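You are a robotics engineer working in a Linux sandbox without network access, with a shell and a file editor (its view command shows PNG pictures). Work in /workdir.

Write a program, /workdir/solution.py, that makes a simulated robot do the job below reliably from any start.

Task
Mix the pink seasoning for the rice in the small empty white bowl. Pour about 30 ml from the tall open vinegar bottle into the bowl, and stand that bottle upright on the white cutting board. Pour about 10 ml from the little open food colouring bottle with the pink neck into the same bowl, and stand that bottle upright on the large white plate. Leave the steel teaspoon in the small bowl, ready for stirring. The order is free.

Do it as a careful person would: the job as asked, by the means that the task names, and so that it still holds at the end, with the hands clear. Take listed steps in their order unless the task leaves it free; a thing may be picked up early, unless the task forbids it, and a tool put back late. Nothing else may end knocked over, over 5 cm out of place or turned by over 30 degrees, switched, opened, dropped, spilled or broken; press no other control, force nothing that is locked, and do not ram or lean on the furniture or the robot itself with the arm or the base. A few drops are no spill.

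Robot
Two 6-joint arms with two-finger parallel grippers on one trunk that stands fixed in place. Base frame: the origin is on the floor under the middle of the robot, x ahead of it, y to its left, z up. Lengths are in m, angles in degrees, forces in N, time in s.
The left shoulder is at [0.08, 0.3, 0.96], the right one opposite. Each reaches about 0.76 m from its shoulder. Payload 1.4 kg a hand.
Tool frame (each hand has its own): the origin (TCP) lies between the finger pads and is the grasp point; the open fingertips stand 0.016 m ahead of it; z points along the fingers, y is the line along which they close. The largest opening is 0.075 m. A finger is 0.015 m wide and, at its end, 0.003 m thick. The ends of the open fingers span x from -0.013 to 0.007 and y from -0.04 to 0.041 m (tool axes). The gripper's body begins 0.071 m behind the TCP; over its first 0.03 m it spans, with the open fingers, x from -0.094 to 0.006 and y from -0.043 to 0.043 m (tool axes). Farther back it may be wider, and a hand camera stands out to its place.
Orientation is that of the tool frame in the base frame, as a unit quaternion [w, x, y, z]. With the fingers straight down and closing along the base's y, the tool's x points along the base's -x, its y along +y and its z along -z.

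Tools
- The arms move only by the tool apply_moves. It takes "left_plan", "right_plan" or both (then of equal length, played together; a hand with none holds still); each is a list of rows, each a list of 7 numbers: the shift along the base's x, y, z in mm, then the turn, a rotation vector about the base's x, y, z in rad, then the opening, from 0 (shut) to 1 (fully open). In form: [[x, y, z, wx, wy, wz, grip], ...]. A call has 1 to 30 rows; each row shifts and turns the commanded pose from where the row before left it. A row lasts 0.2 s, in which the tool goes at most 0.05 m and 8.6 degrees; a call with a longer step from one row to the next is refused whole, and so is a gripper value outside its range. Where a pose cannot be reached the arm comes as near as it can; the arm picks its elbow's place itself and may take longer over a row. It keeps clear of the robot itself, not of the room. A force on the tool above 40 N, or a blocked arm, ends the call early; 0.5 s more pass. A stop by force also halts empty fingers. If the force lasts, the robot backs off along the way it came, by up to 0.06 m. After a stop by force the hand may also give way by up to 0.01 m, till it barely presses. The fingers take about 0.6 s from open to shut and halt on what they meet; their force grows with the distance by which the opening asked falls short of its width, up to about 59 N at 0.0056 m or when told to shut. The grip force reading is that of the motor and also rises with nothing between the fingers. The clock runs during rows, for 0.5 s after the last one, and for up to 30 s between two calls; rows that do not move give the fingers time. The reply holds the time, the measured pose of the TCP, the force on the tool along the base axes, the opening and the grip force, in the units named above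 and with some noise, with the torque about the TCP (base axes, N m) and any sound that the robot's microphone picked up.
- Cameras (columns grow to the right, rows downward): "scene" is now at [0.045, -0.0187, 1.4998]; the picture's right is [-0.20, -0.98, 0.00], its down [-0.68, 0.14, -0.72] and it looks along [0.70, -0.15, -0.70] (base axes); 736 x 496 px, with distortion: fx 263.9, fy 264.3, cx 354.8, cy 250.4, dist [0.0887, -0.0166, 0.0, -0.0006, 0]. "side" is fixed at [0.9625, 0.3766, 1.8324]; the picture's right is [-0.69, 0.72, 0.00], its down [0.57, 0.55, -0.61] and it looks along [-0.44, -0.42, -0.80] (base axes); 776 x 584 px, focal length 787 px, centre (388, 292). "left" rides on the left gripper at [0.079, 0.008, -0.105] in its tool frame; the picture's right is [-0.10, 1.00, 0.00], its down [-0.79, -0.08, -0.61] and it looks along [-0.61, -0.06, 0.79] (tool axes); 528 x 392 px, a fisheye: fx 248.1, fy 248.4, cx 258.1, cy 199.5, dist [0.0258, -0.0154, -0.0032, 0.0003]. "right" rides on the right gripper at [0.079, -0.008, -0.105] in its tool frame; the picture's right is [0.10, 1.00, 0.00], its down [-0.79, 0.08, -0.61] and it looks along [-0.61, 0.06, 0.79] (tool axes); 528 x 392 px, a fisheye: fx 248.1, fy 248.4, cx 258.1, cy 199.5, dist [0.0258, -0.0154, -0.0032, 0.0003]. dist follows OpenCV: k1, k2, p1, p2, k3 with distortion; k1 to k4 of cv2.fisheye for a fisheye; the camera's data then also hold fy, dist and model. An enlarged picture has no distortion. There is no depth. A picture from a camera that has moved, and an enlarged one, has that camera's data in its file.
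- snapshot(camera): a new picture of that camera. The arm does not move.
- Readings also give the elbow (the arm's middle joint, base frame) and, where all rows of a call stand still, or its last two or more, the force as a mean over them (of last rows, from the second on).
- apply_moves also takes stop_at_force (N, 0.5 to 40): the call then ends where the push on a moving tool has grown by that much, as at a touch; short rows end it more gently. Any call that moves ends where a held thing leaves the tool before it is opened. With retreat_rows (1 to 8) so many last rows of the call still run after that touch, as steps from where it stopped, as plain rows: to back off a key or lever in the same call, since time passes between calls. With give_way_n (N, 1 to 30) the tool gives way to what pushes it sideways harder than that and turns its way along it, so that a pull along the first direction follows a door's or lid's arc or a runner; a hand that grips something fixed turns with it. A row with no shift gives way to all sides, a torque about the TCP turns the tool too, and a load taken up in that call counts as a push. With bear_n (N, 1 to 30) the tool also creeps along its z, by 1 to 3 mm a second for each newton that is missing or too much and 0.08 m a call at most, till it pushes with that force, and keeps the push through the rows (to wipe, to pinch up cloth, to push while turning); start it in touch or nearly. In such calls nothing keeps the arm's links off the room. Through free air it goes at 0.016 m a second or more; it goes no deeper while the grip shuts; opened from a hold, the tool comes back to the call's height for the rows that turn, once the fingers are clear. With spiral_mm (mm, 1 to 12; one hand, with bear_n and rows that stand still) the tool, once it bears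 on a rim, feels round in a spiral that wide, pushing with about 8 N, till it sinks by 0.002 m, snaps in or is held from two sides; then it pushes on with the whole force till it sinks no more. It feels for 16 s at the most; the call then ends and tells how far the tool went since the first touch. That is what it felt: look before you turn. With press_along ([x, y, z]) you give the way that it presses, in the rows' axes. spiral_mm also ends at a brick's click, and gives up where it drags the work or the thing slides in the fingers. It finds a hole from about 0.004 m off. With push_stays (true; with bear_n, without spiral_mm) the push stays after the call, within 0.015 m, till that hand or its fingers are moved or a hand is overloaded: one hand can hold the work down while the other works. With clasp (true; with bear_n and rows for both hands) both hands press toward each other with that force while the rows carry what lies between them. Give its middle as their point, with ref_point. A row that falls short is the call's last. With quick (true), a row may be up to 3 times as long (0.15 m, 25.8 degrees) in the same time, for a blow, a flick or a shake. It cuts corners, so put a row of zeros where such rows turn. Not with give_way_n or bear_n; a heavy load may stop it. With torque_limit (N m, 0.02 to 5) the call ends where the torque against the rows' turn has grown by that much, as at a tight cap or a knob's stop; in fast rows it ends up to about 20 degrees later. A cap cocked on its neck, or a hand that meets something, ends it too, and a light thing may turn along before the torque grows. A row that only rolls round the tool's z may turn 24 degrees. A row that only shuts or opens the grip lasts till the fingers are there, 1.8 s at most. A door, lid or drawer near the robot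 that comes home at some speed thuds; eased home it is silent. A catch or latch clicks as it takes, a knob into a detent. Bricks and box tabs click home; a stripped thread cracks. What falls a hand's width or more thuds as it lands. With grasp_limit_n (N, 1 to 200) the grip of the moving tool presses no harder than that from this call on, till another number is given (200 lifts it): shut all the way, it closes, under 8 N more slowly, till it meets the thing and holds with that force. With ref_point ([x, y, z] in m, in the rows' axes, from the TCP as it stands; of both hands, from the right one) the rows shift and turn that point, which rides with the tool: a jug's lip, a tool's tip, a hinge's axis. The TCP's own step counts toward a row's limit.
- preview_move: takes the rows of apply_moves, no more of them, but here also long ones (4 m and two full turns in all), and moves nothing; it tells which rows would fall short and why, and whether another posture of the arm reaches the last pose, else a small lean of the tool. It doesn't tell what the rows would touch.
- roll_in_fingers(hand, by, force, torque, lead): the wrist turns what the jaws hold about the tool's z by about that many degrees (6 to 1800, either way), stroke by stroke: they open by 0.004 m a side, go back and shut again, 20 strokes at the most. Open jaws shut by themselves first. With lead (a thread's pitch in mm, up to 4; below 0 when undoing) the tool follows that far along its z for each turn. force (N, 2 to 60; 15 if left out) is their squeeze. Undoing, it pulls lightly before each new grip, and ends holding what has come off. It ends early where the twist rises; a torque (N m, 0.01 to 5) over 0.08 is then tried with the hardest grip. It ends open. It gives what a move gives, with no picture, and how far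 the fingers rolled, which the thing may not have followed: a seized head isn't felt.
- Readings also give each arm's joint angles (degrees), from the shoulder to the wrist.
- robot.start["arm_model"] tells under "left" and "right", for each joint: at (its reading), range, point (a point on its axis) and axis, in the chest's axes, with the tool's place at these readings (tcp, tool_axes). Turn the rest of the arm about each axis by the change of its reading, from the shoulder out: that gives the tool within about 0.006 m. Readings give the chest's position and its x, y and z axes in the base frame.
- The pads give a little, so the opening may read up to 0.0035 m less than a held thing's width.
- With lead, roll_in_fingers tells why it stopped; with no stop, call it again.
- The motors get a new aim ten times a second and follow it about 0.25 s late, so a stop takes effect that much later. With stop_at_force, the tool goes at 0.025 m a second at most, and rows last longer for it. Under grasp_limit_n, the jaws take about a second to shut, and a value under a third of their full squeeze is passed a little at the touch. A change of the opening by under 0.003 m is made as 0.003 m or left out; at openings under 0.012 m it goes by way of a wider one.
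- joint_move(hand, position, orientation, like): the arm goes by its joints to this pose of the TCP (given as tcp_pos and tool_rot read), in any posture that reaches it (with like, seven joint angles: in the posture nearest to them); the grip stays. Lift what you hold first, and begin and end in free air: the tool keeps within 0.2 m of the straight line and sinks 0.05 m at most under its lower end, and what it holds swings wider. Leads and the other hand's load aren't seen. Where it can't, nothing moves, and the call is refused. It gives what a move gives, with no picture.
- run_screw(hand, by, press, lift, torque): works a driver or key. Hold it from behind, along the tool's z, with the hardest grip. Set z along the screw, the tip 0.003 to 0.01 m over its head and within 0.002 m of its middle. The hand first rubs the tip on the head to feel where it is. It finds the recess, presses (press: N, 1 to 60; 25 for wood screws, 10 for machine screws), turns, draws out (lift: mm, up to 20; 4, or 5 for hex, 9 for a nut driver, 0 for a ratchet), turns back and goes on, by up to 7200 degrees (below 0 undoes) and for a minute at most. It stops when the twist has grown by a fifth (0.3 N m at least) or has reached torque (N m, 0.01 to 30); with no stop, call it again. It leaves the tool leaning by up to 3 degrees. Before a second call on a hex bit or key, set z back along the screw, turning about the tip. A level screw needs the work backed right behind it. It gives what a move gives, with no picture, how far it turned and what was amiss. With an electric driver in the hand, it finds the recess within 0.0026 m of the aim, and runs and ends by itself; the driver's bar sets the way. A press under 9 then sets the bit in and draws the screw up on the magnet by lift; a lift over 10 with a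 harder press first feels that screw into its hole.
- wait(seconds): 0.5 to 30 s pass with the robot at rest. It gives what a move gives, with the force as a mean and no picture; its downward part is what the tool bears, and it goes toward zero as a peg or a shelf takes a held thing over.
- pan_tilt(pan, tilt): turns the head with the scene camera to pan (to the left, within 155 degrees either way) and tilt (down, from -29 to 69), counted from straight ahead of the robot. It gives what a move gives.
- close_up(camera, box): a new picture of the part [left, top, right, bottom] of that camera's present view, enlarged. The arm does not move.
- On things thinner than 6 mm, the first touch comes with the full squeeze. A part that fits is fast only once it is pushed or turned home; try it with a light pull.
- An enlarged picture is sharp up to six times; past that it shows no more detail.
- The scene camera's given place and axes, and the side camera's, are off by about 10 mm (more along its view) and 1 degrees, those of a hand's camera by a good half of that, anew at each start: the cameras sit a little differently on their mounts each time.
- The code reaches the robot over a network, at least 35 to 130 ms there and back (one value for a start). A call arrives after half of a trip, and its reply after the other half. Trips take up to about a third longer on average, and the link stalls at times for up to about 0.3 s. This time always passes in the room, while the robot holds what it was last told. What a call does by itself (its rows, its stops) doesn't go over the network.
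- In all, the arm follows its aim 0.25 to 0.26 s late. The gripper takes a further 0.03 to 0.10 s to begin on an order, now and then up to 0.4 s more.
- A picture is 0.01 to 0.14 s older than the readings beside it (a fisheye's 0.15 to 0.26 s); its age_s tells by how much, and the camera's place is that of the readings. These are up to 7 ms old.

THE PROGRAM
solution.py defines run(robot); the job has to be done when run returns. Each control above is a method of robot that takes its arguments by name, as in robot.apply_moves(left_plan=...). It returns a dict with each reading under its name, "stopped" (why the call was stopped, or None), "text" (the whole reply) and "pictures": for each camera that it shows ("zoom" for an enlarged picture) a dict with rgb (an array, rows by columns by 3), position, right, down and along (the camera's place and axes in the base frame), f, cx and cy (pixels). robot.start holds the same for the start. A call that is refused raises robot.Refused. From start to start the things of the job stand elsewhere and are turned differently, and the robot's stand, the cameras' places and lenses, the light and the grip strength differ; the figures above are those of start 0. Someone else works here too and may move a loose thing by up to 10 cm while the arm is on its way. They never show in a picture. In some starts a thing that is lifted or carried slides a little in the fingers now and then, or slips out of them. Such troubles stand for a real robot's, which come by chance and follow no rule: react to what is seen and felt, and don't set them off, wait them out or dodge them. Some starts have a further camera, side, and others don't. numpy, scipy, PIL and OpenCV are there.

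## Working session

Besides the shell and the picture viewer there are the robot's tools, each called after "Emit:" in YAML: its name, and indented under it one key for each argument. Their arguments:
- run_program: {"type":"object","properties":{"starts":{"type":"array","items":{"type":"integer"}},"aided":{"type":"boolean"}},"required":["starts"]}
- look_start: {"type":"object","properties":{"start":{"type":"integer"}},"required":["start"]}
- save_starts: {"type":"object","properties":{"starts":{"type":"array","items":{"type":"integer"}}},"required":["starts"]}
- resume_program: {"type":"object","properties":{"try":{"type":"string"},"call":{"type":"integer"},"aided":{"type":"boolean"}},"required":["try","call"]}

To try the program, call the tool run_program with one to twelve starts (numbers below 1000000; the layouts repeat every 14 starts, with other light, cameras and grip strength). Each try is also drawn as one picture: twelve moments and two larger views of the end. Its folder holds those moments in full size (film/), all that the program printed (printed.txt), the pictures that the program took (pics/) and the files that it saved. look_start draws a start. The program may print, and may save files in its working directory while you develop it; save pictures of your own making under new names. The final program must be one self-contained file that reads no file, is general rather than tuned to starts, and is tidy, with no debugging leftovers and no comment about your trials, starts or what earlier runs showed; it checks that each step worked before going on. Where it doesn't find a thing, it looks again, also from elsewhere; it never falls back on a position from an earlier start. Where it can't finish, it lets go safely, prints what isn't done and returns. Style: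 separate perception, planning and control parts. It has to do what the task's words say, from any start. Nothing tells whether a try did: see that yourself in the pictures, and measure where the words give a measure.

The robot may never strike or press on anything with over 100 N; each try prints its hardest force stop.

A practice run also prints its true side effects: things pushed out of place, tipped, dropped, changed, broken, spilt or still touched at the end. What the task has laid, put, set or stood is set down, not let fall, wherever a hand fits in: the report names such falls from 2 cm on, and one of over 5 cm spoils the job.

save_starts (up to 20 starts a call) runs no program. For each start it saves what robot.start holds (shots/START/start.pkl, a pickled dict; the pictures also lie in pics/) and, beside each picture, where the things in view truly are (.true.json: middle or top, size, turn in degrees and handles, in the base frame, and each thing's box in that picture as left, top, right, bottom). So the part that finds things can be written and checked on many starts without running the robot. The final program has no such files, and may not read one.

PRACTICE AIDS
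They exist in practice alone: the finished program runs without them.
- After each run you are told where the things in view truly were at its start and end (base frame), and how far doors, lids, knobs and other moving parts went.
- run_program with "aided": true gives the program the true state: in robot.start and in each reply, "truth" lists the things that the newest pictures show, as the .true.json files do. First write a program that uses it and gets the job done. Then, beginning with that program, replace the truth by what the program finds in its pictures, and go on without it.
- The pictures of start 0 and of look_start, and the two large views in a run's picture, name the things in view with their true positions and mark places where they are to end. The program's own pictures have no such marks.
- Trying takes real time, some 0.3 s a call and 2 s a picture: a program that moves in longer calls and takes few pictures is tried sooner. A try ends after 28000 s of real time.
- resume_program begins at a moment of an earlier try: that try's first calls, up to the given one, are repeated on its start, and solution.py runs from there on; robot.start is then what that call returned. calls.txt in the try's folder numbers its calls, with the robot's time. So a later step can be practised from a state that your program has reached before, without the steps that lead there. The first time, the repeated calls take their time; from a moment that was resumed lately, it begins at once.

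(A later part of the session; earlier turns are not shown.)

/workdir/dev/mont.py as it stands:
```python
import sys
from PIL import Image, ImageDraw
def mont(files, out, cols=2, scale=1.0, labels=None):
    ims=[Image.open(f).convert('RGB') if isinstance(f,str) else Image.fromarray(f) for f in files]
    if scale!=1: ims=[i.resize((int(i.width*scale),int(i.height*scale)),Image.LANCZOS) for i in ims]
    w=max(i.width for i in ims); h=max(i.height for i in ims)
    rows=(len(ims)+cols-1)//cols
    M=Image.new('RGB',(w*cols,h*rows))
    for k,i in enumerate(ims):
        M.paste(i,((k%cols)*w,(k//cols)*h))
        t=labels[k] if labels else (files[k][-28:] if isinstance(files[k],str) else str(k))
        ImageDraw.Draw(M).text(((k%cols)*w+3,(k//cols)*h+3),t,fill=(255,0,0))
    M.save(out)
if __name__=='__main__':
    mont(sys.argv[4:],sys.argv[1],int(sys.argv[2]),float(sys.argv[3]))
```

```bash
cd /workdir; grep -n "dict_keys" runs/003_start3/printed.txt | rev | cut -c1-80 | rev
cat > dev/lib.py <<'E'
import numpy as np, cv2, pickle, os, json
from scipy.spatial.transform import Rotation as Rot, Slerp
np.set_printoptions(precision=4,suppress=True,linewidth=170)
R0=np.array([[0,0,1.],[0,1,0],[-1,0,0]])
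def rx(a): return Rot.from_rotvec([np.radians(a),0,0]).as_matrix()
def ry(a): return Rot.from_rotvec([0,np.radians(a),0]).as_matrix()
def rz(a): return Rot.from_rotvec([0,0,np.radians(a)]).as_matrix()
def rv(v): return Rot.from_rotvec(v).as_matrix()
def q2R(q): return Rot.from_quat([q[1],q[2],q[3],q[0]]).as_matrix()
def R2q(R): x=Rot.from_matrix(R).as_quat(); return [float(x[3]),float(x[0]),float(x[1]),float(x[2])]
def logR(R): return Rot.from_matrix(R).as_rotvec()
def tool(az,pitch,roll=0): return rz(az)@ry(pitch)@rx(roll)@R0
L1,L2,A2,L3=0.264,np.hypot(.245,.06),np.arctan2(.06,.245),0.074
def base(h): return np.array([0.06,0.3 if h=='left' else -0.3,0.96])
def ik(h,p,R):
    """canonical angles: yaw,q2,q3,q4,j5,j6 (deg) or None"""
    W=p-0.1663*R[:,2]-0.044*R[:,0]-base(h)
    yaw=np.degrees(np.arctan2(W[1],W[0]))
    M=rz(-yaw)@R@R0.T
    pitch=np.arctan2(-M[2,0],M[0,0]); j5=np.arcsin(np.clip(M[1,0],-1,1)); j6=np.arctan2(-M[1,2],M[1,1])
    r=np.hypot(W[0],W[1])-0.02-L3*np.cos(pitch); z=W[2]+L3*np.sin(pitch)
    D=np.hypot(r,z); c=(D*D+L1*L1-L2*L2)/(2*D*L1)
    if abs(c)>1: return None
    e1=np.arctan2(z,r)+np.arccos(c)
    e2=np.arctan2(z-L1*np.sin(e1),r-L1*np.cos(e1))
    q2=np.pi/2-e1; s=A2-e2
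    return np.r_[yaw,np.degrees([q2,s-q2+np.pi/2,pitch-s,j5,j6])]
def fk(h,q):
    Y=rz(q[0]); s=q[1]+q[2]-90; pitch=s+q[3]
    W=base(h)+Y@(np.array([0.02,0,0])+ry(q[1])@[0,0,L1]+ry(s)@[.245,0,.06]+ry(pitch)@[L3,0,0])
    R=Y@ry(pitch)@rz(q[4])@rx(q[5])@R0
    return W+0.1663*R[:,2]+0.044*R[:,0],R
def canon(h,j):
    s=-1 if h=='left' else 1
    return np.array([s*j[0],j[1],j[3],j[4],-s*(j[5]-90),s*j[6]])
LO=np.array([-140,-88,2,-88,-88,-118]);HI=np.array([140,118,175,88,88,118])
def margin(q): return -99 if q is None else min((q-LO).min(),(HI-q).min())
class Cam:
    def __init__(s,p):
        s.rgb=p.get('rgb'); s.C=np.array(p['position'],float); R=np.array([p['right'],p['down'],p['along']],float)
        u,_,v=np.linalg.svd(R); s.R=u@v
        s.K=np.array([[p['f'],0,p['cx']],[0,p.get('fy',p['f']),p['cy']],[0,0,1.]])
        s.fish=p.get('model')=='fisheye'; s.d=np.array(p.get('dist',np.zeros(5)),float)
    def projc(s,v):
        v=np.asarray(v,float); sh=v.shape[:-1]; v=v.reshape(-1,3)
        if s.fish:
            r=np.hypot(v[:,0],v[:,1]); t=np.arctan2(r,v[:,2]); t2=t*t
            k=t*(1+t2*(s.d[0]+t2*(s.d[1]+t2*(s.d[2]+t2*s.d[3]))))/np.maximum(r,1e-9)
            u=np.c_[v[:,0]*k*s.K[0,0]+s.K[0,2],v[:,1]*k*s.K[1,1]+s.K[1,2]]
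        else: u=cv2.projectPoints(v,np.zeros(3),np.zeros(3),s.K,s.d)[0]
        return u.reshape(*sh,2)
    def proj(s,X): return s.projc((np.asarray(X,float)-s.C)@s.R.T)
    def rayc(s,u):
        u=np.asarray(u,float); sh=u.shape[:-1]; u=u.reshape(-1,1,2)
        x=(cv2.fisheye.undistortPoints(u,s.K,s.d) if s.fish else cv2.undistortPointsIter(u,s.K,s.d,None,None,(3,50,1e-9))).reshape(-1,2)
        d=np.c_[x,np.ones(len(x))]; d/=np.linalg.norm(d,axis=1)[:,None]
        return d.reshape(*sh,3)
    def ray(s,u): return s.rayc(u)@s.R
    def hit(s,u,z):
        d=s.ray(u); return s.C+d*((z-s.C[2])/d[...,2])[...,None]
def loadpic(f):
    p=json.load(open(f[:-4]+'.json')); p['rgb']=cv2.imread(f)[...,::-1].copy(); return Cam(p)
class Rig:
    def __init__(s,robot):
        s.robot=robot; s.r=robot.start; s.grip={h:(1.0 if s.r[h+'_width']>0.07 else 0.0) for h in('left','right')}
        s.T={}; s.log=[]; s.note(s.r); s.full={c:Cam(p) for c,p in s.r['pictures'].items() if c!='zoom'}
    def note(s,r):
        if 'left_tcp_pos' in r: s.r=r
        for t in r.get('truth',[]): s.T[t['name']+('_top' if 'top' in t else '')]=t
        return r
    def call(s,name,tag='',**k):
        r=s.note(getattr(s.robot,name)(**k))
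        s.log.append(dict(name=name,tag=tag,args=k,state={a:b for a,b in s.r.items() if a not in('pictures','text','arm_model')},T=dict(s.T),pics=r['pictures'],text=r['text']))
        if r.get('stopped') or 'reach' in r['text']: print('!!',name,tag,r.get('stopped'),[l for l in r['text'].split('\n') if 'reach' in l])
        return r
    def save(s): pickle.dump(s.log,open('log.pkl','wb'))
    def pose(s,h): return np.array(s.r[h+'_tcp_pos']),q2R(s.r[h+'_tool_rot'])
    def q(s,h): return canon(h,s.r[h+'_joint angles'])
    def follow(s,h,poses,**k):
        p,R=s.pose(h); rows=[]
        for p1,R1 in poses:
            rows.append([*((p1-p)*1000),*logR(R1@R.T),s.grip[h]]); p,R=p1,R1
        rows=[[float(x) for x in r] for r in rows]
        for i in range(0,len(rows),30):
            r=s.call('apply_moves',**{h+'_plan':rows[i:i+30]},**k)
            if r['stopped']: break
        return r
    def line(s,h,p1,R1,dp=0.03,da=5,**k):
        p,R=s.pose(h); w=logR(R1@R.T); n=int(max(1,np.ceil(np.linalg.norm(p1-p)/dp),np.ceil(np.degrees(np.linalg.norm(w))/da)))
        return s.follow(h,[(p+(p1-p)*t,rv(w*t)@R) for t in np.arange(1,n+1)/n],**k)
    def jline(s,h,p1,R1,**k):
        q0=ik(h,*s.pose(h)); q1=ik(h,p1,R1); assert margin(q1)>0,(q1,p1)
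        n=1
        while True:
            P=[fk(h,q0+(q1-q0)*t) for t in np.arange(n+1)/n]
            if all(np.linalg.norm(a[0]-b[0])<0.04 and np.linalg.norm(logR(a[1]@b[1].T))<0.13 for a,b in zip(P,P[1:])): break
            n+=1
        return s.follow(h,P[1:],**k)
    def err(s,h,p1,R1):
        p,R=s.pose(h); return np.r_[(p-p1)*1000,np.degrees(logR(R@R1.T))].round(1)
    def setgrip(s,h,g,**k):
        s.grip[h]=g; return s.call('apply_moves',**{h+'_plan':[[0,0,0,0,0,0,g]]*2},**k)
    def snap(s,c,tag=''):
        r=s.call('snapshot',tag,camera=c); s.full[c]=Cam(r['pictures'][c]); return s.full[c]
    def zoom(s,c,X,rad,tag=''):
        p=s.full[c]; H,W=p.rgb.shape[:2]; u=p.proj(X); h=max(H/12,min(H/2,rad*p.K[0,0]/np.linalg.norm(np.array(X)-p.C))); w=h*W/H
        u=np.clip(u,[w,h],[W-w,H-h])
        return Cam(s.call('close_up',tag,camera=c,box=[int(u[0]-w),int(u[1]-h),int(u[0]+w),int(u[1]+h)])['pictures']['zoom'])
E
cat > dev/k1.py <<'E'
from lib import *
import glob
def truth(s):
    th={}
    for f in glob.glob(f'/workdir/shots/{s}/pics/*.true.json'):
        for t in json.load(open(f))['things']: th[t['name']+('_top' if 'top' in t else '')]=t
    return th
if __name__=='__main__':
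  for s in (0,6):
    d=pickle.load(open(f'/workdir/shots/{s}/start.pkl','rb'))
    for h in ('left','right'):
        print(ik(h,np.array(d[h+'_tcp_pos']),q2R(d[h+'_tool_rot'])),canon(h,d[h+'_joint angles']),fk(h,canon(h,d[h+'_joint angles']))[0],d[h+'_tcp_pos'])
  for s in range(14):
    T=truth(s)
    for name,h,hz,pit in(('rice vinegar bottle','right',0.10,15),('food colouring bottle','left',0.04,45)):
        c=np.array(T[name]['centre']);c[2]=0.9+hz
        out=[]
        for az in range(-90,91,15):
            R=tool(az,pit); m=min(margin(ik(h,c,R)),margin(ik(h,c-0.09*rz(az)[:,0],R)))
            out.append(f'{m:4.0f}')
        print(s,name[:4],c,' '.join(out))
E
cd dev; python3 k1.py
```

```text
[ -0.3333   7.7762 118.1154  54.7963   0.4578   0.2369] [ -0.3   7.8 118.   54.9   0.4   0.3] [0.3027 0.3001 0.8872] [0.3025, 0.3001, 0.8868]
[ -0.2038   7.902  118.3201  53.2066   0.4604  -0.2015] [ -0.2   7.9 118.3  53.2   0.5  -0.2] [ 0.3079 -0.2996  0.8845] [0.3078, -0.2997, 0.8844]
[36.1836  1.4094 90.7038 87.5163 -0.2699 35.9536] [36.2  1.4 90.8 87.5 -0.3 36. ] [0.2383 0.4615 1.0339] [0.2385, 0.4616, 1.0342]
[ 11.4329   7.6828 118.6805  53.4571   0.3148  11.0896] [ 11.4   7.7 118.7  53.5   0.3  11. ] [ 0.2987 -0.2424  0.8842] [0.299, -0.2421, 0.8843]
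0 rice [ 0.629 -0.229  1.   ]  -99  -99  -99   18   33   53   48   49   52   32   18  -99  -99
0 food [ 0.62  -0.039  0.94 ]  -99  -99  -99  -99  -99  -99  -99  -99  -99  -99  -99  -99  -99
1 rice [ 0.526 -0.28   1.   ]  -99  -99    3   17   33   31   26   29   38   22   13  -47  -99
1 food [0.42  0.016 0.94 ]   39   53   52   47   47   53   52   37   13  -18  -99  -99  -99
2 rice [ 0.568 -0.224  1.   ]  -99  -99  -99   15   29   43   36   36   42   31   17  -18  -99
2 food [0.482 0.126 0.94 ]   15   38   52   52   46   46   52   52   38   15  -14  -99  -99
3 rice [ 0.547 -0.33   1.   ]  -99  -99   14   24   41   32   30   35   33   18    0  -99  -99
3 food [0.546 0.04  0.94 ]   11   41   55   63   66   64   58   45   20  -99  -99  -99  -99
4 rice [ 0.692 -0.32   1.   ]  -99  -99  -99   29   47   65   62   62   42   25  -99  -99  -99
4 food [0.425 0.054 0.94 ]   33   49   51   44   43   47   54   43   21   -3  -99  -99  -99
5 rice [ 0.44  -0.271  1.   ]  -99  -44  -16   13   22   21   16   17   25   17    9  -29  -56
5 food [0.579 0.129 0.94 ]  -99   24   47   59   65   66   63   55   39    9  -99  -99  -99
6 rice [ 0.582 -0.207  1.   ]  -99  -99  -99   15   28   47   40   39   44   34   19   -8  -99
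6 food [0.563 0.077 0.94 ]  -99   34   52   62   66   65   60   49   29  -99  -99  -99  -99
7 rice [ 0.687 -0.268  1.   ]  -99  -99  -99   24   40   61   61   63   48   30   16  -99  -99
7 food [0.648 0.002 0.94 ]  -99  -99  -99  -99  -99  -99  -99  -99  -99  -99  -99  -99  -99
8 rice [ 0.44  -0.178  1.   ]  -99  -99  -44   -9   14   26   22   17   19   28   17    9  -32
8 food [0.584 0.116 0.94 ]  -99   25   47   58   64   65   62   53   36  -99  -99  -99  -99
9 rice [ 0.558 -0.1    1.   ]  -99  -99  -99  -99   17   32   47   40   41   48   30   16  -99
9 food [0.391 0.064 0.94 ]   35   49   44   38   37   42   52   40   20   -1  -26  -99  -99
10 rice [ 0.528 -0.256  1.   ]  -99  -99  -10   16   29   33   27   28   36   25   14  -29  -99
10 food [0.512 0.001 0.94 ]   25   48   60   66   65   64   55   39    9  -99  -99  -99  -99
11 rice [ 0.574 -0.292  1.   ]  -99  -99   13   21   38   39   35   38   40   23   13  -99  -99
11 food [0.383 0.19  0.94 ]   12   28   44   35   29   28   32   41   36   20    3  -12  -26
12 rice [ 0.55 -0.15  1.  ]  -99  -99  -99   11   20   36   39   35   37   42   24   14  -99
12 food [0.473 0.054 0.94 ]   27   49   59   53   51   54   57   47   24   -5  -99  -99  -99
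13 rice [ 0.384 -0.239  1.   ]  -68  -46  -30   -9   13   23   15   14   18   16    7  -23  -39
13 food [0.574 0.077 0.94 ]  -99   32   50   60   64   64   59   48   28  -99  -99  -99  -99bash: rev: command not found
bash: rev: command not found
```

```bash
cd /workdir; cat > solution.py <<'E'
import sys; sys.path.insert(0,'/workdir/dev')
from lib import *
def run(robot):
    g=Rig(robot)
    row=[0,0,30,0,0,0,1]
    r=g.call('apply_moves',left_plan=[row]*4,right_plan=[row]*4); print(r['pictures'].keys())
    for h,s in(('left',1),('right',-1)):
        g.jline(h,base(h)+rz(s*60)@[0.3,0,0.2],tool(s*60,30))
    g.call('pan_tilt',pan=0,tilt=48); g.snap('scene','survey')
    for n in ['rice vinegar bottle','small rice bowl','food colouring bottle','serving plate']:
        g.zoom('scene',g.T[n]['centre'],0.11,n)
    for h,s in(('right',-1),('left',1)):
        for (r_,z,az,pit,roll) in [(0.3,0.2,0,40,0),(0.38,0.2,-20,60,0),(0.35,0.2,-30,60,40),(0.35,0.2,-30,60,-40),(0.5,0.18,-40,45,0),(0.45,0.2,-30,15,0),(0.45,0.2,-30,15,90),(0.3,0.06,-30,30,0),(0.3,0.2,0,40,0)]:
            p=base(h)+rz(s*az)@[r_,0,z]; R=tool(s*az,pit,s*roll)
            g.jline(h,p,R); e0=g.err(h,p,R); g.line(h,p,R); print(h,r_,z,az,pit,roll,e0,g.err(h,p,R),g.r[h+'_force'])
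            g.snap(h,'cal'); g.zoom('scene',p-0.06*R[:,2],0.14,'hand')
            if pit==15: g.zoom('side',p-0.1*R[:,2],0.16,'hand')
        g.jline(h,base(h)+rz(s*60)@[0.3,0,0.2],tool(s*60,30))
    g.save()
E
```

```text
(no output)
```

Emit:
run_program:
  starts: [3]
  aided: true

```text
start 3: the program crashed; ended at 13 s after 13 calls; force stops 0; side effects: none; picture: runs/004_start3/film.png
truly, at the start (base frame, m): rice vinegar bottle middle [0.547, -0.33, 0.999], turned -12.0 degrees; small rice bowl middle [0.524, -0.128, 0.93], turned 158.0 degrees; board top [0.765, -0.02, 0.911], turned -88.0 degrees; food colouring bottle middle [0.546, 0.04, 0.943], turned -7.0 degrees; serving plate top [0.445, 0.232, 0.906], turned 112.0 degrees; teaspoon middle [0.418, -0.164, 0.907], turned -89.0 degrees; serving plate middle [0.445, 0.232, 0.91], turned 112.0 degrees; vinegar cap middle [0.5, -0.4, 0.908], turned -90.0 degrees; right unit drawer middle [0.577, -0.3, 0.78], slid to 0.0 (shut 0.0, open 0.475); colouring cap middle [0.6, 0.33, 0.908], turned -90.0 degrees; right middle cupboard door middle [0.379, 0.176, 0.51], turned to 0.0 degrees (shut 0.0, open 108.0)
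truly, at the end (base frame, m): rice vinegar bottle middle [0.547, -0.33, 0.999], turned -12.0 degrees; small rice bowl middle [0.524, -0.128, 0.93], turned 158.0 degrees; board top [0.765, -0.02, 0.911], turned -88.0 degrees; food colouring bottle middle [0.546, 0.04, 0.943], turned -7.0 degrees; serving plate top [0.445, 0.232, 0.906], turned 112.0 degrees; teaspoon middle [0.418, -0.164, 0.907], turned -89.0 degrees; vinegar cap middle [0.5, -0.4, 0.908], turned -90.0 degrees; right unit drawer middle [0.577, -0.3, 0.78], slid to 0.0 (shut 0.0, open 0.475)
truly, parts that move: right unit drawer slides from 0 (shut) to 475 (open) mm: 0 at the start, 0 to 0 on the way, 0 at the end; right middle cupboard door turns from 0 (shut) to 108 (open) degrees: 0 at the start, 0 to 0 on the way, 0 at the end
dict_keys([])
right 0.3 0.2 0 40 0 [ 0.9 -1.6  1.2  0.1 -0.9 -0.2] [-0.1  0.4  0.1 -0.1 -0.1  0.2] [-2.8, -0.7, -3.4]
Traceback (most recent call last):
  File "solution.py", line 15, in run
    g.jline(h,p,R); e0=g.err(h,p,R); g.line(h,p,R); print(h,r_,z,az,pit,roll,e0,g.err(h,p,R),g.r[h+'_force'])
    ~~~~~~~^^^^^^^
  File "/workdir/dev/lib.py", line 92, in jline
    q0=ik(h,*s.pose(h)); q1=ik(h,p1,R1); assert margin(q1)>0,(q1,p1)
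                                                ^^^^^^^^^^^^
AssertionError: (array([20.    , 25.779 , 28.2803, 95.9407, -0.    ,  0.    ]), array([ 0.4171, -0.17  ,  1.16  ]))
```

```bash
cd /workdir; sed -i 's/(0.38,0.2,-20,60,0),(0.35,0.2,-30,60,40),(0.35,0.2,-30,60,-40),(0.5,0.18,-40,45,0)/(0.36,0.14,-20,60,0),(0.35,0.14,-30,55,40),(0.35,0.14,-30,55,-40),(0.5,0.17,-40,40,0)/' solution.py; cd dev; python3 -c "
from lib import *
h='right';s=-1
for (r_,z,az,pit,roll) in [(0.3,0.2,0,40,0),(0.36,0.14,-20,60,0),(0.35,0.14,-30,55,40),(0.35,0.14,-30,55,-40),(0.5,0.17,-40,40,0),(0.45,0.2,-30,15,0),(0.45,0.2,-30,15,90),(0.3,0.06,-30,30,0),(0.3,0.2,0,40,0)]:
    print(ik(h,base(h)+rz(s*az)@[r_,0,z],tool(s*az,pit,s*roll)))
"
```

```text
[  0.     -19.1177  89.5125  59.6051   0.      -0.    ]
[20.      6.5062 71.9523 71.5416 -0.      0.    ]
[ 35.7227  -2.8852  85.1062  62.9134  -3.2787 -35.3071]
[24.2773 -2.8852 85.1062 62.9134  3.2787 35.3071]
[40.     21.997  55.0511 52.9519  0.      0.    ]
[ 30.      -8.5313 102.3347  11.1966  -0.       0.    ]
[ 38.646  -11.1271 114.1241   2.1675  -8.3492 -87.7463]
[ 30.     -36.8293 139.0128  17.8165   0.      -0.    ]
[  0.     -19.1177  89.5125  59.6051   0.      -0.    ]
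```

Emit:
run_program:
  starts: [3,2]
  aided: true

```text
start 3: the program ran to its end; ended at 76 s after 87 calls; force stops 0; side effects: none; picture: runs/005_start3/film.png
truly, at the start (base frame, m): rice vinegar bottle middle [0.547, -0.33, 0.999], turned -12.0 degrees; small rice bowl middle [0.524, -0.128, 0.93], turned 158.0 degrees; board top [0.765, -0.02, 0.911], turned -88.0 degrees; food colouring bottle middle [0.546, 0.04, 0.943], turned -7.0 degrees; serving plate top [0.445, 0.232, 0.906], turned 112.0 degrees; teaspoon middle [0.418, -0.164, 0.907], turned -89.0 degrees; serving plate middle [0.445, 0.232, 0.91], turned 112.0 degrees; vinegar cap middle [0.5, -0.4, 0.908], turned -90.0 degrees; right unit drawer middle [0.577, -0.3, 0.78], slid to 0.0 (shut 0.0, open 0.475); colouring cap middle [0.6, 0.33, 0.908], turned -90.0 degrees; right middle cupboard door middle [0.379, 0.176, 0.51], turned to 0.0 degrees (shut 0.0, open 108.0)
truly, at the end (base frame, m): rice vinegar bottle middle [0.547, -0.33, 0.999], turned -12.0 degrees; small rice bowl middle [0.524, -0.128, 0.93], turned 158.0 degrees; board top [0.765, -0.02, 0.911], turned -88.0 degrees; food colouring bottle middle [0.546, 0.04, 0.943], turned -7.0 degrees; serving plate top [0.445, 0.232, 0.906], turned 112.0 degrees; teaspoon middle [0.418, -0.164, 0.907], turned -89.0 degrees; vinegar cap middle [0.5, -0.4, 0.908], turned -90.0 degrees
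truly, parts that move: right unit drawer slides from 0 (shut) to 475 (open) mm: 0 at the start, 0 to 0 on the way, 0 at the end; right middle cupboard door turns from 0 (shut) to 108 (open) degrees: 0 at the start, 0 to 0 on the way, 0 at the end
dict_keys([])
right 0.3 0.2 0 40 0 [ 0.9 -1.6  1.2  0.1 -0.9 -0.2] [-0.1  0.4  0.1 -0.1 -0.1  0.2] [-2.8, -0.7, -3.4]
right 0.36 0.14 -20 60 0 [-3.1 -0.3 -1.   0.1  0.1  0.2] [-0.2  0.1  0.2  0.1 -0.   0.2] [-4.1, -1.3, -5.0]
right 0.35 0.14 -30 55 40 [ 3.1  0.8 -2.1 -0.4  0.7 -0.8] [-0.5 -1.1  0.1 -0.1 -0.3  0.1] [1.7, -0.1, 1.2]
right 0.35 0.14 -30 55 -40 [-1.5 -0.1  0.9 -0.7 -0.4  0.2] [-1.2  0.4  2.1  0.  -0.2  0.1] [-1.6, -0.3, -1.4]
right 0.5 0.17 -40 40 0 [ 1.  -3.3  1.9  0.5  0.8 -0.6] [ 1.2  1.3  2.8  0.2 -0.3 -0.2] [0.0, -0.7, 1.3]
right 0.45 0.2 -30 15 0 [ 1.8  3.4 -7.  -0.9  0.5  0.3] [-0.1  0.1 -1.4 -0.3 -0.3  0.2] [-1.7, 0.4, -2.7]
right 0.45 0.2 -30 15 90 [ 1.2 -1.2  0.   0.6  1.   0.4] [-0.5  0.3  1.4 -0.   0.2 -0.1] [4.8, 2.0, 3.8]
right 0.3 0.06 -30 30 0 [ 0.7 -0.1  6.4 -0.6 -1.3 -0.1] [-1.5  0.4  1.2  0.  -0.1 -0. ] [0.7, 0.9, 2.0]
right 0.3 0.2 0 40 0 [-1.5  0.2 -6.2  0.2  0.5 -0.1] [ 0.7 -0.2  0.7  0.2  0.3 -0.1] [0.8, 1.1, 0.1]
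left 0.3 0.2 0 40 0 [ 0.9  3.5 -0.1 -0.1 -0.8  0.8] [ 0.3 -1.4  0.5 -0.   0.2 -0.3] [-1.5, 1.1, -3.8]
left 0.36 0.14 -20 60 0 [-1.1 -1.9  0.7 -0.  -0.   0.1] [-0.1 -0.5  0.6  0.1 -0.   0.1] [-1.1, 0.1, 0.2]
left 0.35 0.14 -30 55 40 [ 2.2  1.3 -3.1  0.2  0.8 -0. ] [-0.1  0.1 -1.1  0.5  0.  -0.2] [1.7, 0.0, 0.6]
left 0.35 0.14 -30 55 -40 [-1.3 -0.9 -0.4  1.  -0.3  0.3] [-0.4  0.4  0.3 -0.   0.2  0.2] [-3.1, -0.6, -3.8]
left 0.5 0.17 -40 40 0 [ 0.9  2.7  7.7 -0.9  0.1 -0. ] [ 0.3 -1.1 -2.   0.1  0.1 -0.1] [0.7, 0.0, 0.7]
left 0.45 0.2 -30 15 0 [ 0.2 -4.  -4.1  0.6  0.3 -0.3] [ 1.2 -0.2 -1.6  0.3  0.2 -0. ] [4.6, -3.5, 4.5]
left 0.45 0.2 -30 15 90 [ 0.1  2.6  0.9 -0.3  0.9 -0.9] [-0.9  0.5  2.7 -0.5 -0.2  0.1] [1.6, -1.1, 1.8]
left 0.3 0.06 -30 30 0 [ 1.3 -1.7  2.2  0.9 -0.8 -0.3] [-0.   0.7  0.2 -0.1 -0.  -0. ] [0.7, -1.8, 0.8]
left 0.3 0.2 0 40 0 [-2.8 -0.6 -3.5 -0.1  0.5 -0.4] [-0.6  0.8 -1.2 -0.   0.3  0.4] [-1.4, 0.4, -3.2]

start 2: the program ran to its end; ended at 74 s after 87 calls; force stops 0; side effects: none; picture: runs/005_start2/film.png
truly, at the start (base frame, m): rice vinegar bottle middle [0.568, -0.224, 0.999], turned -75.0 degrees; small rice bowl middle [0.529, -0.008, 0.93], turned -125.0 degrees; board top [0.765, 0.03, 0.911], turned -88.0 degrees; food colouring bottle middle [0.482, 0.126, 0.943], turned 71.0 degrees; serving plate top [0.52, 0.27, 0.906], turned -90.0 degrees; teaspoon middle [0.372, 0.066, 0.907], turned -75.0 degrees; serving plate middle [0.52, 0.27, 0.91], turned -90.0 degrees; vinegar cap middle [0.5, -0.35, 0.908], turned -90.0 degrees; right unit drawer middle [0.577, -0.25, 0.78], slid to 0.0 (shut 0.0, open 0.475); colouring cap middle [0.6, 0.38, 0.908], turned -90.0 degrees; right middle cupboard door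 middle [0.379, 0.226, 0.51], turned to 0.0 degrees (shut 0.0, open 108.0)
truly, at the end (base frame, m): rice vinegar bottle middle [0.568, -0.224, 0.999], turned -75.0 degrees; small rice bowl middle [0.529, -0.008, 0.93], turned -125.0 degrees; board top [0.765, 0.03, 0.911], turned -88.0 degrees; food colouring bottle middle [0.482, 0.126, 0.943], turned 71.0 degrees; serving plate top [0.52, 0.27, 0.906], turned -90.0 degrees; teaspoon middle [0.372, 0.066, 0.907], turned -75.0 degrees; vinegar cap middle [0.5, -0.35, 0.908], turned -90.0 degrees
truly, parts that move: right unit drawer slides from 0 (shut) to 475 (open) mm: 0 at the start, 0 to 0 on the way, 0 at the end; right middle cupboard door turns from 0 (shut) to 108 (open) degrees: 0 at the start, 0 to 0 on the way, 0 at the end
dict_keys([])
right 0.3 0.2 0 40 0 [-1.3 -2.2 -1.   0.3 -0.4 -0. ] [ 0.6  0.2  0.8 -0.2 -0.1  0.2] [-1.8, -0.8, -3.6]
right 0.36 0.14 -20 60 0 [-0.5 -1.   0.5  0.  -0.1  0. ] [ 0.3 -0.2  1.1  0.1 -0.2 -0.1] [-4.0, -2.3, -2.7]
right 0.35 0.14 -30 55 40 [ 0.8  2.6 -3.  -0.5  1.1 -0.3] [-0.   0.5  0.5  0.1 -0.3  0.1] [2.6, 2.0, 1.8]
right 0.35 0.14 -30 55 -40 [-0.1 -1.4  0.1 -1.  -0.4  0.4] [-0.4 -0.2  0.8  0.1  0.1 -0.2] [-0.3, 1.1, 0.2]
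right 0.5 0.17 -40 40 0 [-2.2 -2.7  1.3  0.5  0.8 -0.3] [ 0.5  1.1  1.2  0.1  0.2 -0. ] [-3.7, -3.9, -4.8]
right 0.45 0.2 -30 15 0 [ 2.9  4.5 -4.1 -0.5  0.1  0.2] [ 0.9 -0.9  0.8 -0.1 -0.5 -0. ] [0.9, 1.9, -0.5]
right 0.45 0.2 -30 15 90 [-0.  -0.7 -0.9  0.1  0.7  0.4] [ 0.9 -1.  -1.  -0.2  0.1 -0.1] [1.1, 1.6, 3.6]
right 0.3 0.06 -30 30 0 [ 0.8  1.   8.  -0.6 -0.9 -0.8] [-2.9 -0.8 -3.2 -0.1  0.8  0. ] [-0.9, 0.7, -1.3]
right 0.3 0.2 0 40 0 [-0.8  0.7 -2.8  0.1 -0.6  0.3] [ 0.4 -0.7  0.7 -0.   0.1 -0.3] [-2.0, 0.7, -6.6]
left 0.3 0.2 0 40 0 [ 0.2  2.   0.5 -0.  -0.6  0.4] [ 0.9 -0.9 -0.1  0.  -0.3 -0.1] [-1.8, -0.5, -3.1]
left 0.36 0.14 -20 60 0 [-1.3 -1.3  1.4 -0.1 -0.  -0.2] [-0.8 -0.2  1.  -0.2  0.  -0.1] [-2.4, 0.5, -2.1]
left 0.35 0.14 -30 55 40 [ 1.9  0.5 -2.1  0.6  0.8  0.6] [-0.   0.8 -1.   0.1 -0.5 -0.1] [0.9, 0.5, -0.6]
left 0.35 0.14 -30 55 -40 [-1.6 -0.4  0.2  0.7 -0.8 -0.2] [-0.1  0.2  0.5  0.  -0.2  0.1] [-3.8, 0.6, -3.1]
left 0.5 0.17 -40 40 0 [-1.8  2.3  0.4  0.1  1.3  0.4] [ 2.6 -1.9  2.2 -0.2 -0.3 -0.2] [2.9, -1.2, 2.7]
left 0.45 0.2 -30 15 0 [ 1.5 -2.3 -1.8  0.3  0.1 -0. ] [-0.2 -0.1 -1.1  0.1 -0.  -0. ] [1.6, -2.5, 2.8]
left 0.45 0.2 -30 15 90 [ 1.   0.9  0.4 -0.4  0.6 -0.2] [-0.5  0.5 -1.7  0.4  0.1 -0.2] [3.9, -2.0, 2.2]
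left 0.3 0.06 -30 30 0 [ 1.4 -1.3  6.4  0.5 -0.9  0.5] [-1.9  0.4 -1.9  0.1  0.4 -0.1] [0.4, -1.9, 1.7]
left 0.3 0.2 0 40 0 [-0.4 -0.3 -2.6 -0.3  0.3 -0.1] [-0.1  1.2 -0.2  0.1  0.1  0.2] [0.9, -1.6, 0.0]
```

```bash
cd /workdir/dev; cat > v1.py <<'E'
from lib import *
from mont import mont
L=pickle.load(open('../runs/005_start3/log.pkl','rb'))
ims=[]
for e in L:
    if e['tag']=='cal' and e['args']['camera']=='right':
        c=Cam(e['pics']['right']); im=c.rgb.copy(); T=e['T']
        t=np.linspace(0,2*np.pi,60)
        for n,z,r in(('small rice bowl',.961,.058),('serving plate',.92,.099),('rice vinegar bottle',1.085,.017),('rice vinegar bottle',.9,.029),('food colouring bottle',.975,.011),('food colouring bottle',.9,.016)):
            X=np.c_[T[n]['centre'][0]+r*np.cos(t),T[n]['centre'][1]+r*np.sin(t),z+0*t]
            cv2.polylines(im,[(c.proj(X)*16).astype(np.int32)],True,(255,0,0),1,cv2.LINE_AA,4)
        ims.append(im)
mont(ims,'../view/a.png',3)
ims=[]
for e in L:
    if e['tag']=='hand' and e['args']['camera']=='side':
        ims.append(e['pics']['zoom']['rgb'])
mont(ims,'../view/b.png',2)
E
python3 v1.py
```

```text
(no output)
```

View /workdir/view/a.png

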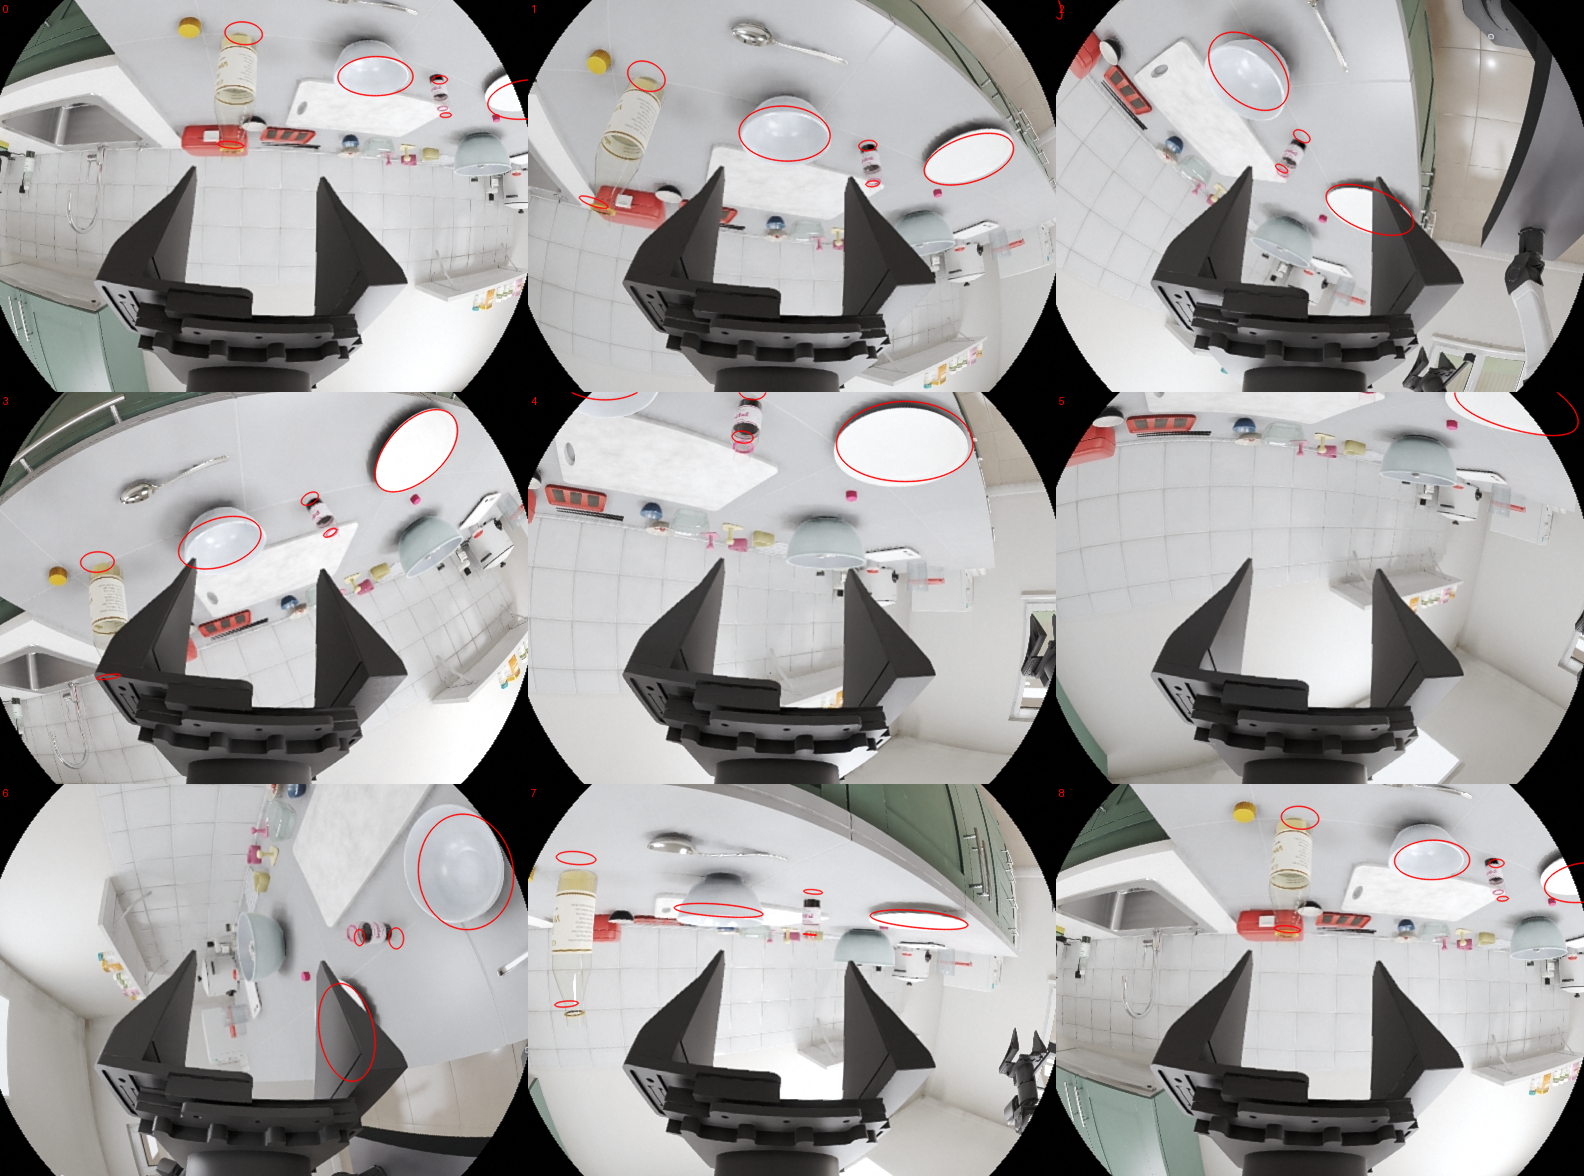

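View /workdir/view/b.png

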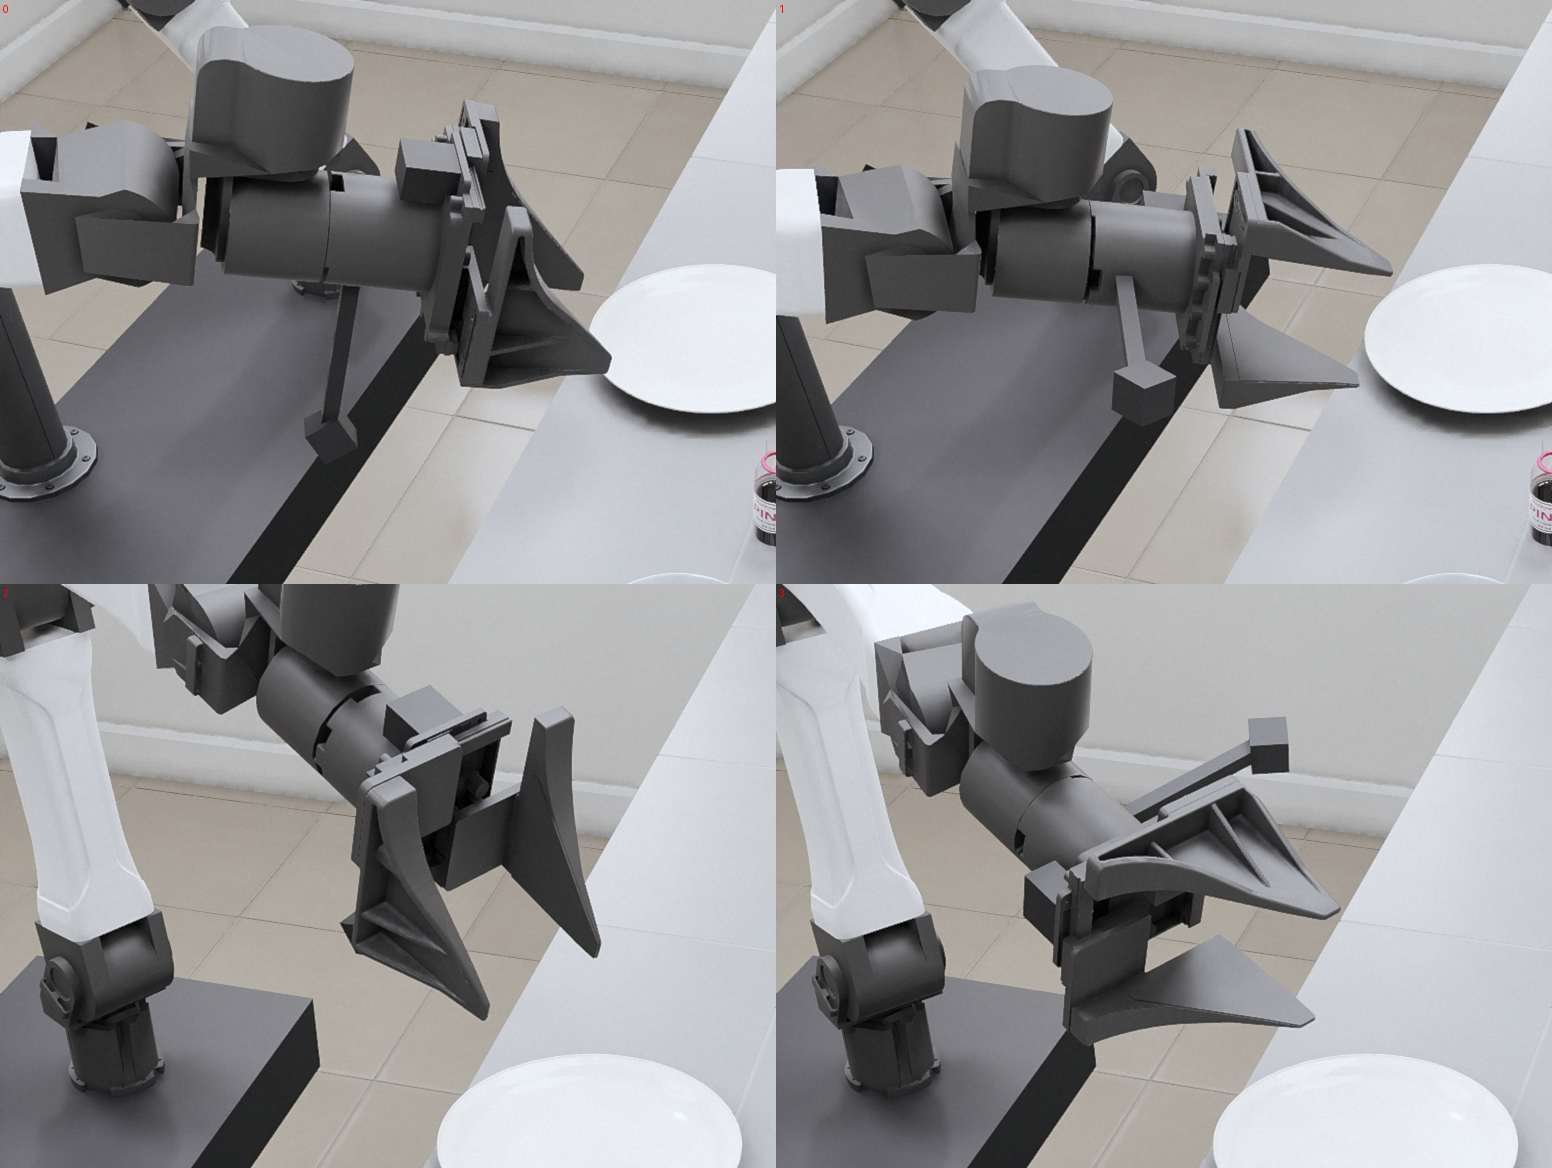

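```bash
cd /workdir/dev; cat > v2.py <<'E'
from lib import *
from mont import mont
L=pickle.load(open('../runs/005_start3/log.pkl','rb'))
def box(lo,hi):
    c=np.array([[x,y,z] for x in(lo[0],hi[0]) for y in(lo[1],hi[1]) for z in(lo[2],hi[2])])
    return [c[[i,j]] for i in range(8) for j in range(i) if bin(i^j).count('1')==1]
def model(h):
    S=box([-.094,-.043,-.101],[.006,.043,-.071])
    for s in(1,-1):
        y=s*.0375
        S.append(np.array([[.006,y,.016],[-.006,y,.016],[-.045,y,-.03],[-.088,y,-.052],[-.088,y,-.066],[.006,y,-.066],[.006,y,.016],[.006,y+s*.028,-.06],[.006,y,-.066]]))
    t=np.linspace(0,2*np.pi,30)
    for z in(-.101,-.195): S.append(np.c_[-.044+.029*np.cos(t),.029*np.sin(t),z+0*t])
    c=np.array([.079,.008 if h=='left' else -.008,-.105]); a=np.array([-.61,0,.79]); d=np.array([-.79,0,-.61])
    S+= [c+s@np.array([d,[0,1,0],a]) for s in box([-.011,-.011,-.022],[.011,.011,0])]
    return S
ims=[]
for e in L:
    if e['tag']=='hand' and e['args']['camera']=='side':
        h='right' if len(ims)<2 else 'left'
        c=Cam(e['pics']['zoom']); im=c.rgb.copy(); p=np.array(e['state'][h+'_tcp_pos']); R=q2R(e['state'][h+'_tool_rot'])
        for S in model(h): cv2.polylines(im,[(c.proj(p+S@R.T)*16).astype(np.int32)],False,(255,0,0),1,cv2.LINE_AA,4)
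        q=ik(h,p,R); W=p-0.1663*R[:,2]-0.044*R[:,0]; M=rz(q[0])@ry(q[1]+q[2]-90+q[3]); t=np.linspace(0,2*np.pi,30)
        for S in [np.c_[.031*np.cos(t),.031*np.sin(t),z+0*t] for z in(.035,.095)]+[np.c_[-.074+.032*np.cos(t),y+0*t,.032*np.sin(t)] for y in(-.035,.035)]:
            cv2.polylines(im,[(c.proj(W+S@M.T)*16).astype(np.int32)],False,(0,255,0),1,cv2.LINE_AA,4)
        ims.append(im)
mont(ims,'../view/b.png',2)
E
python3 v2.py
```

```text
(no output)
```

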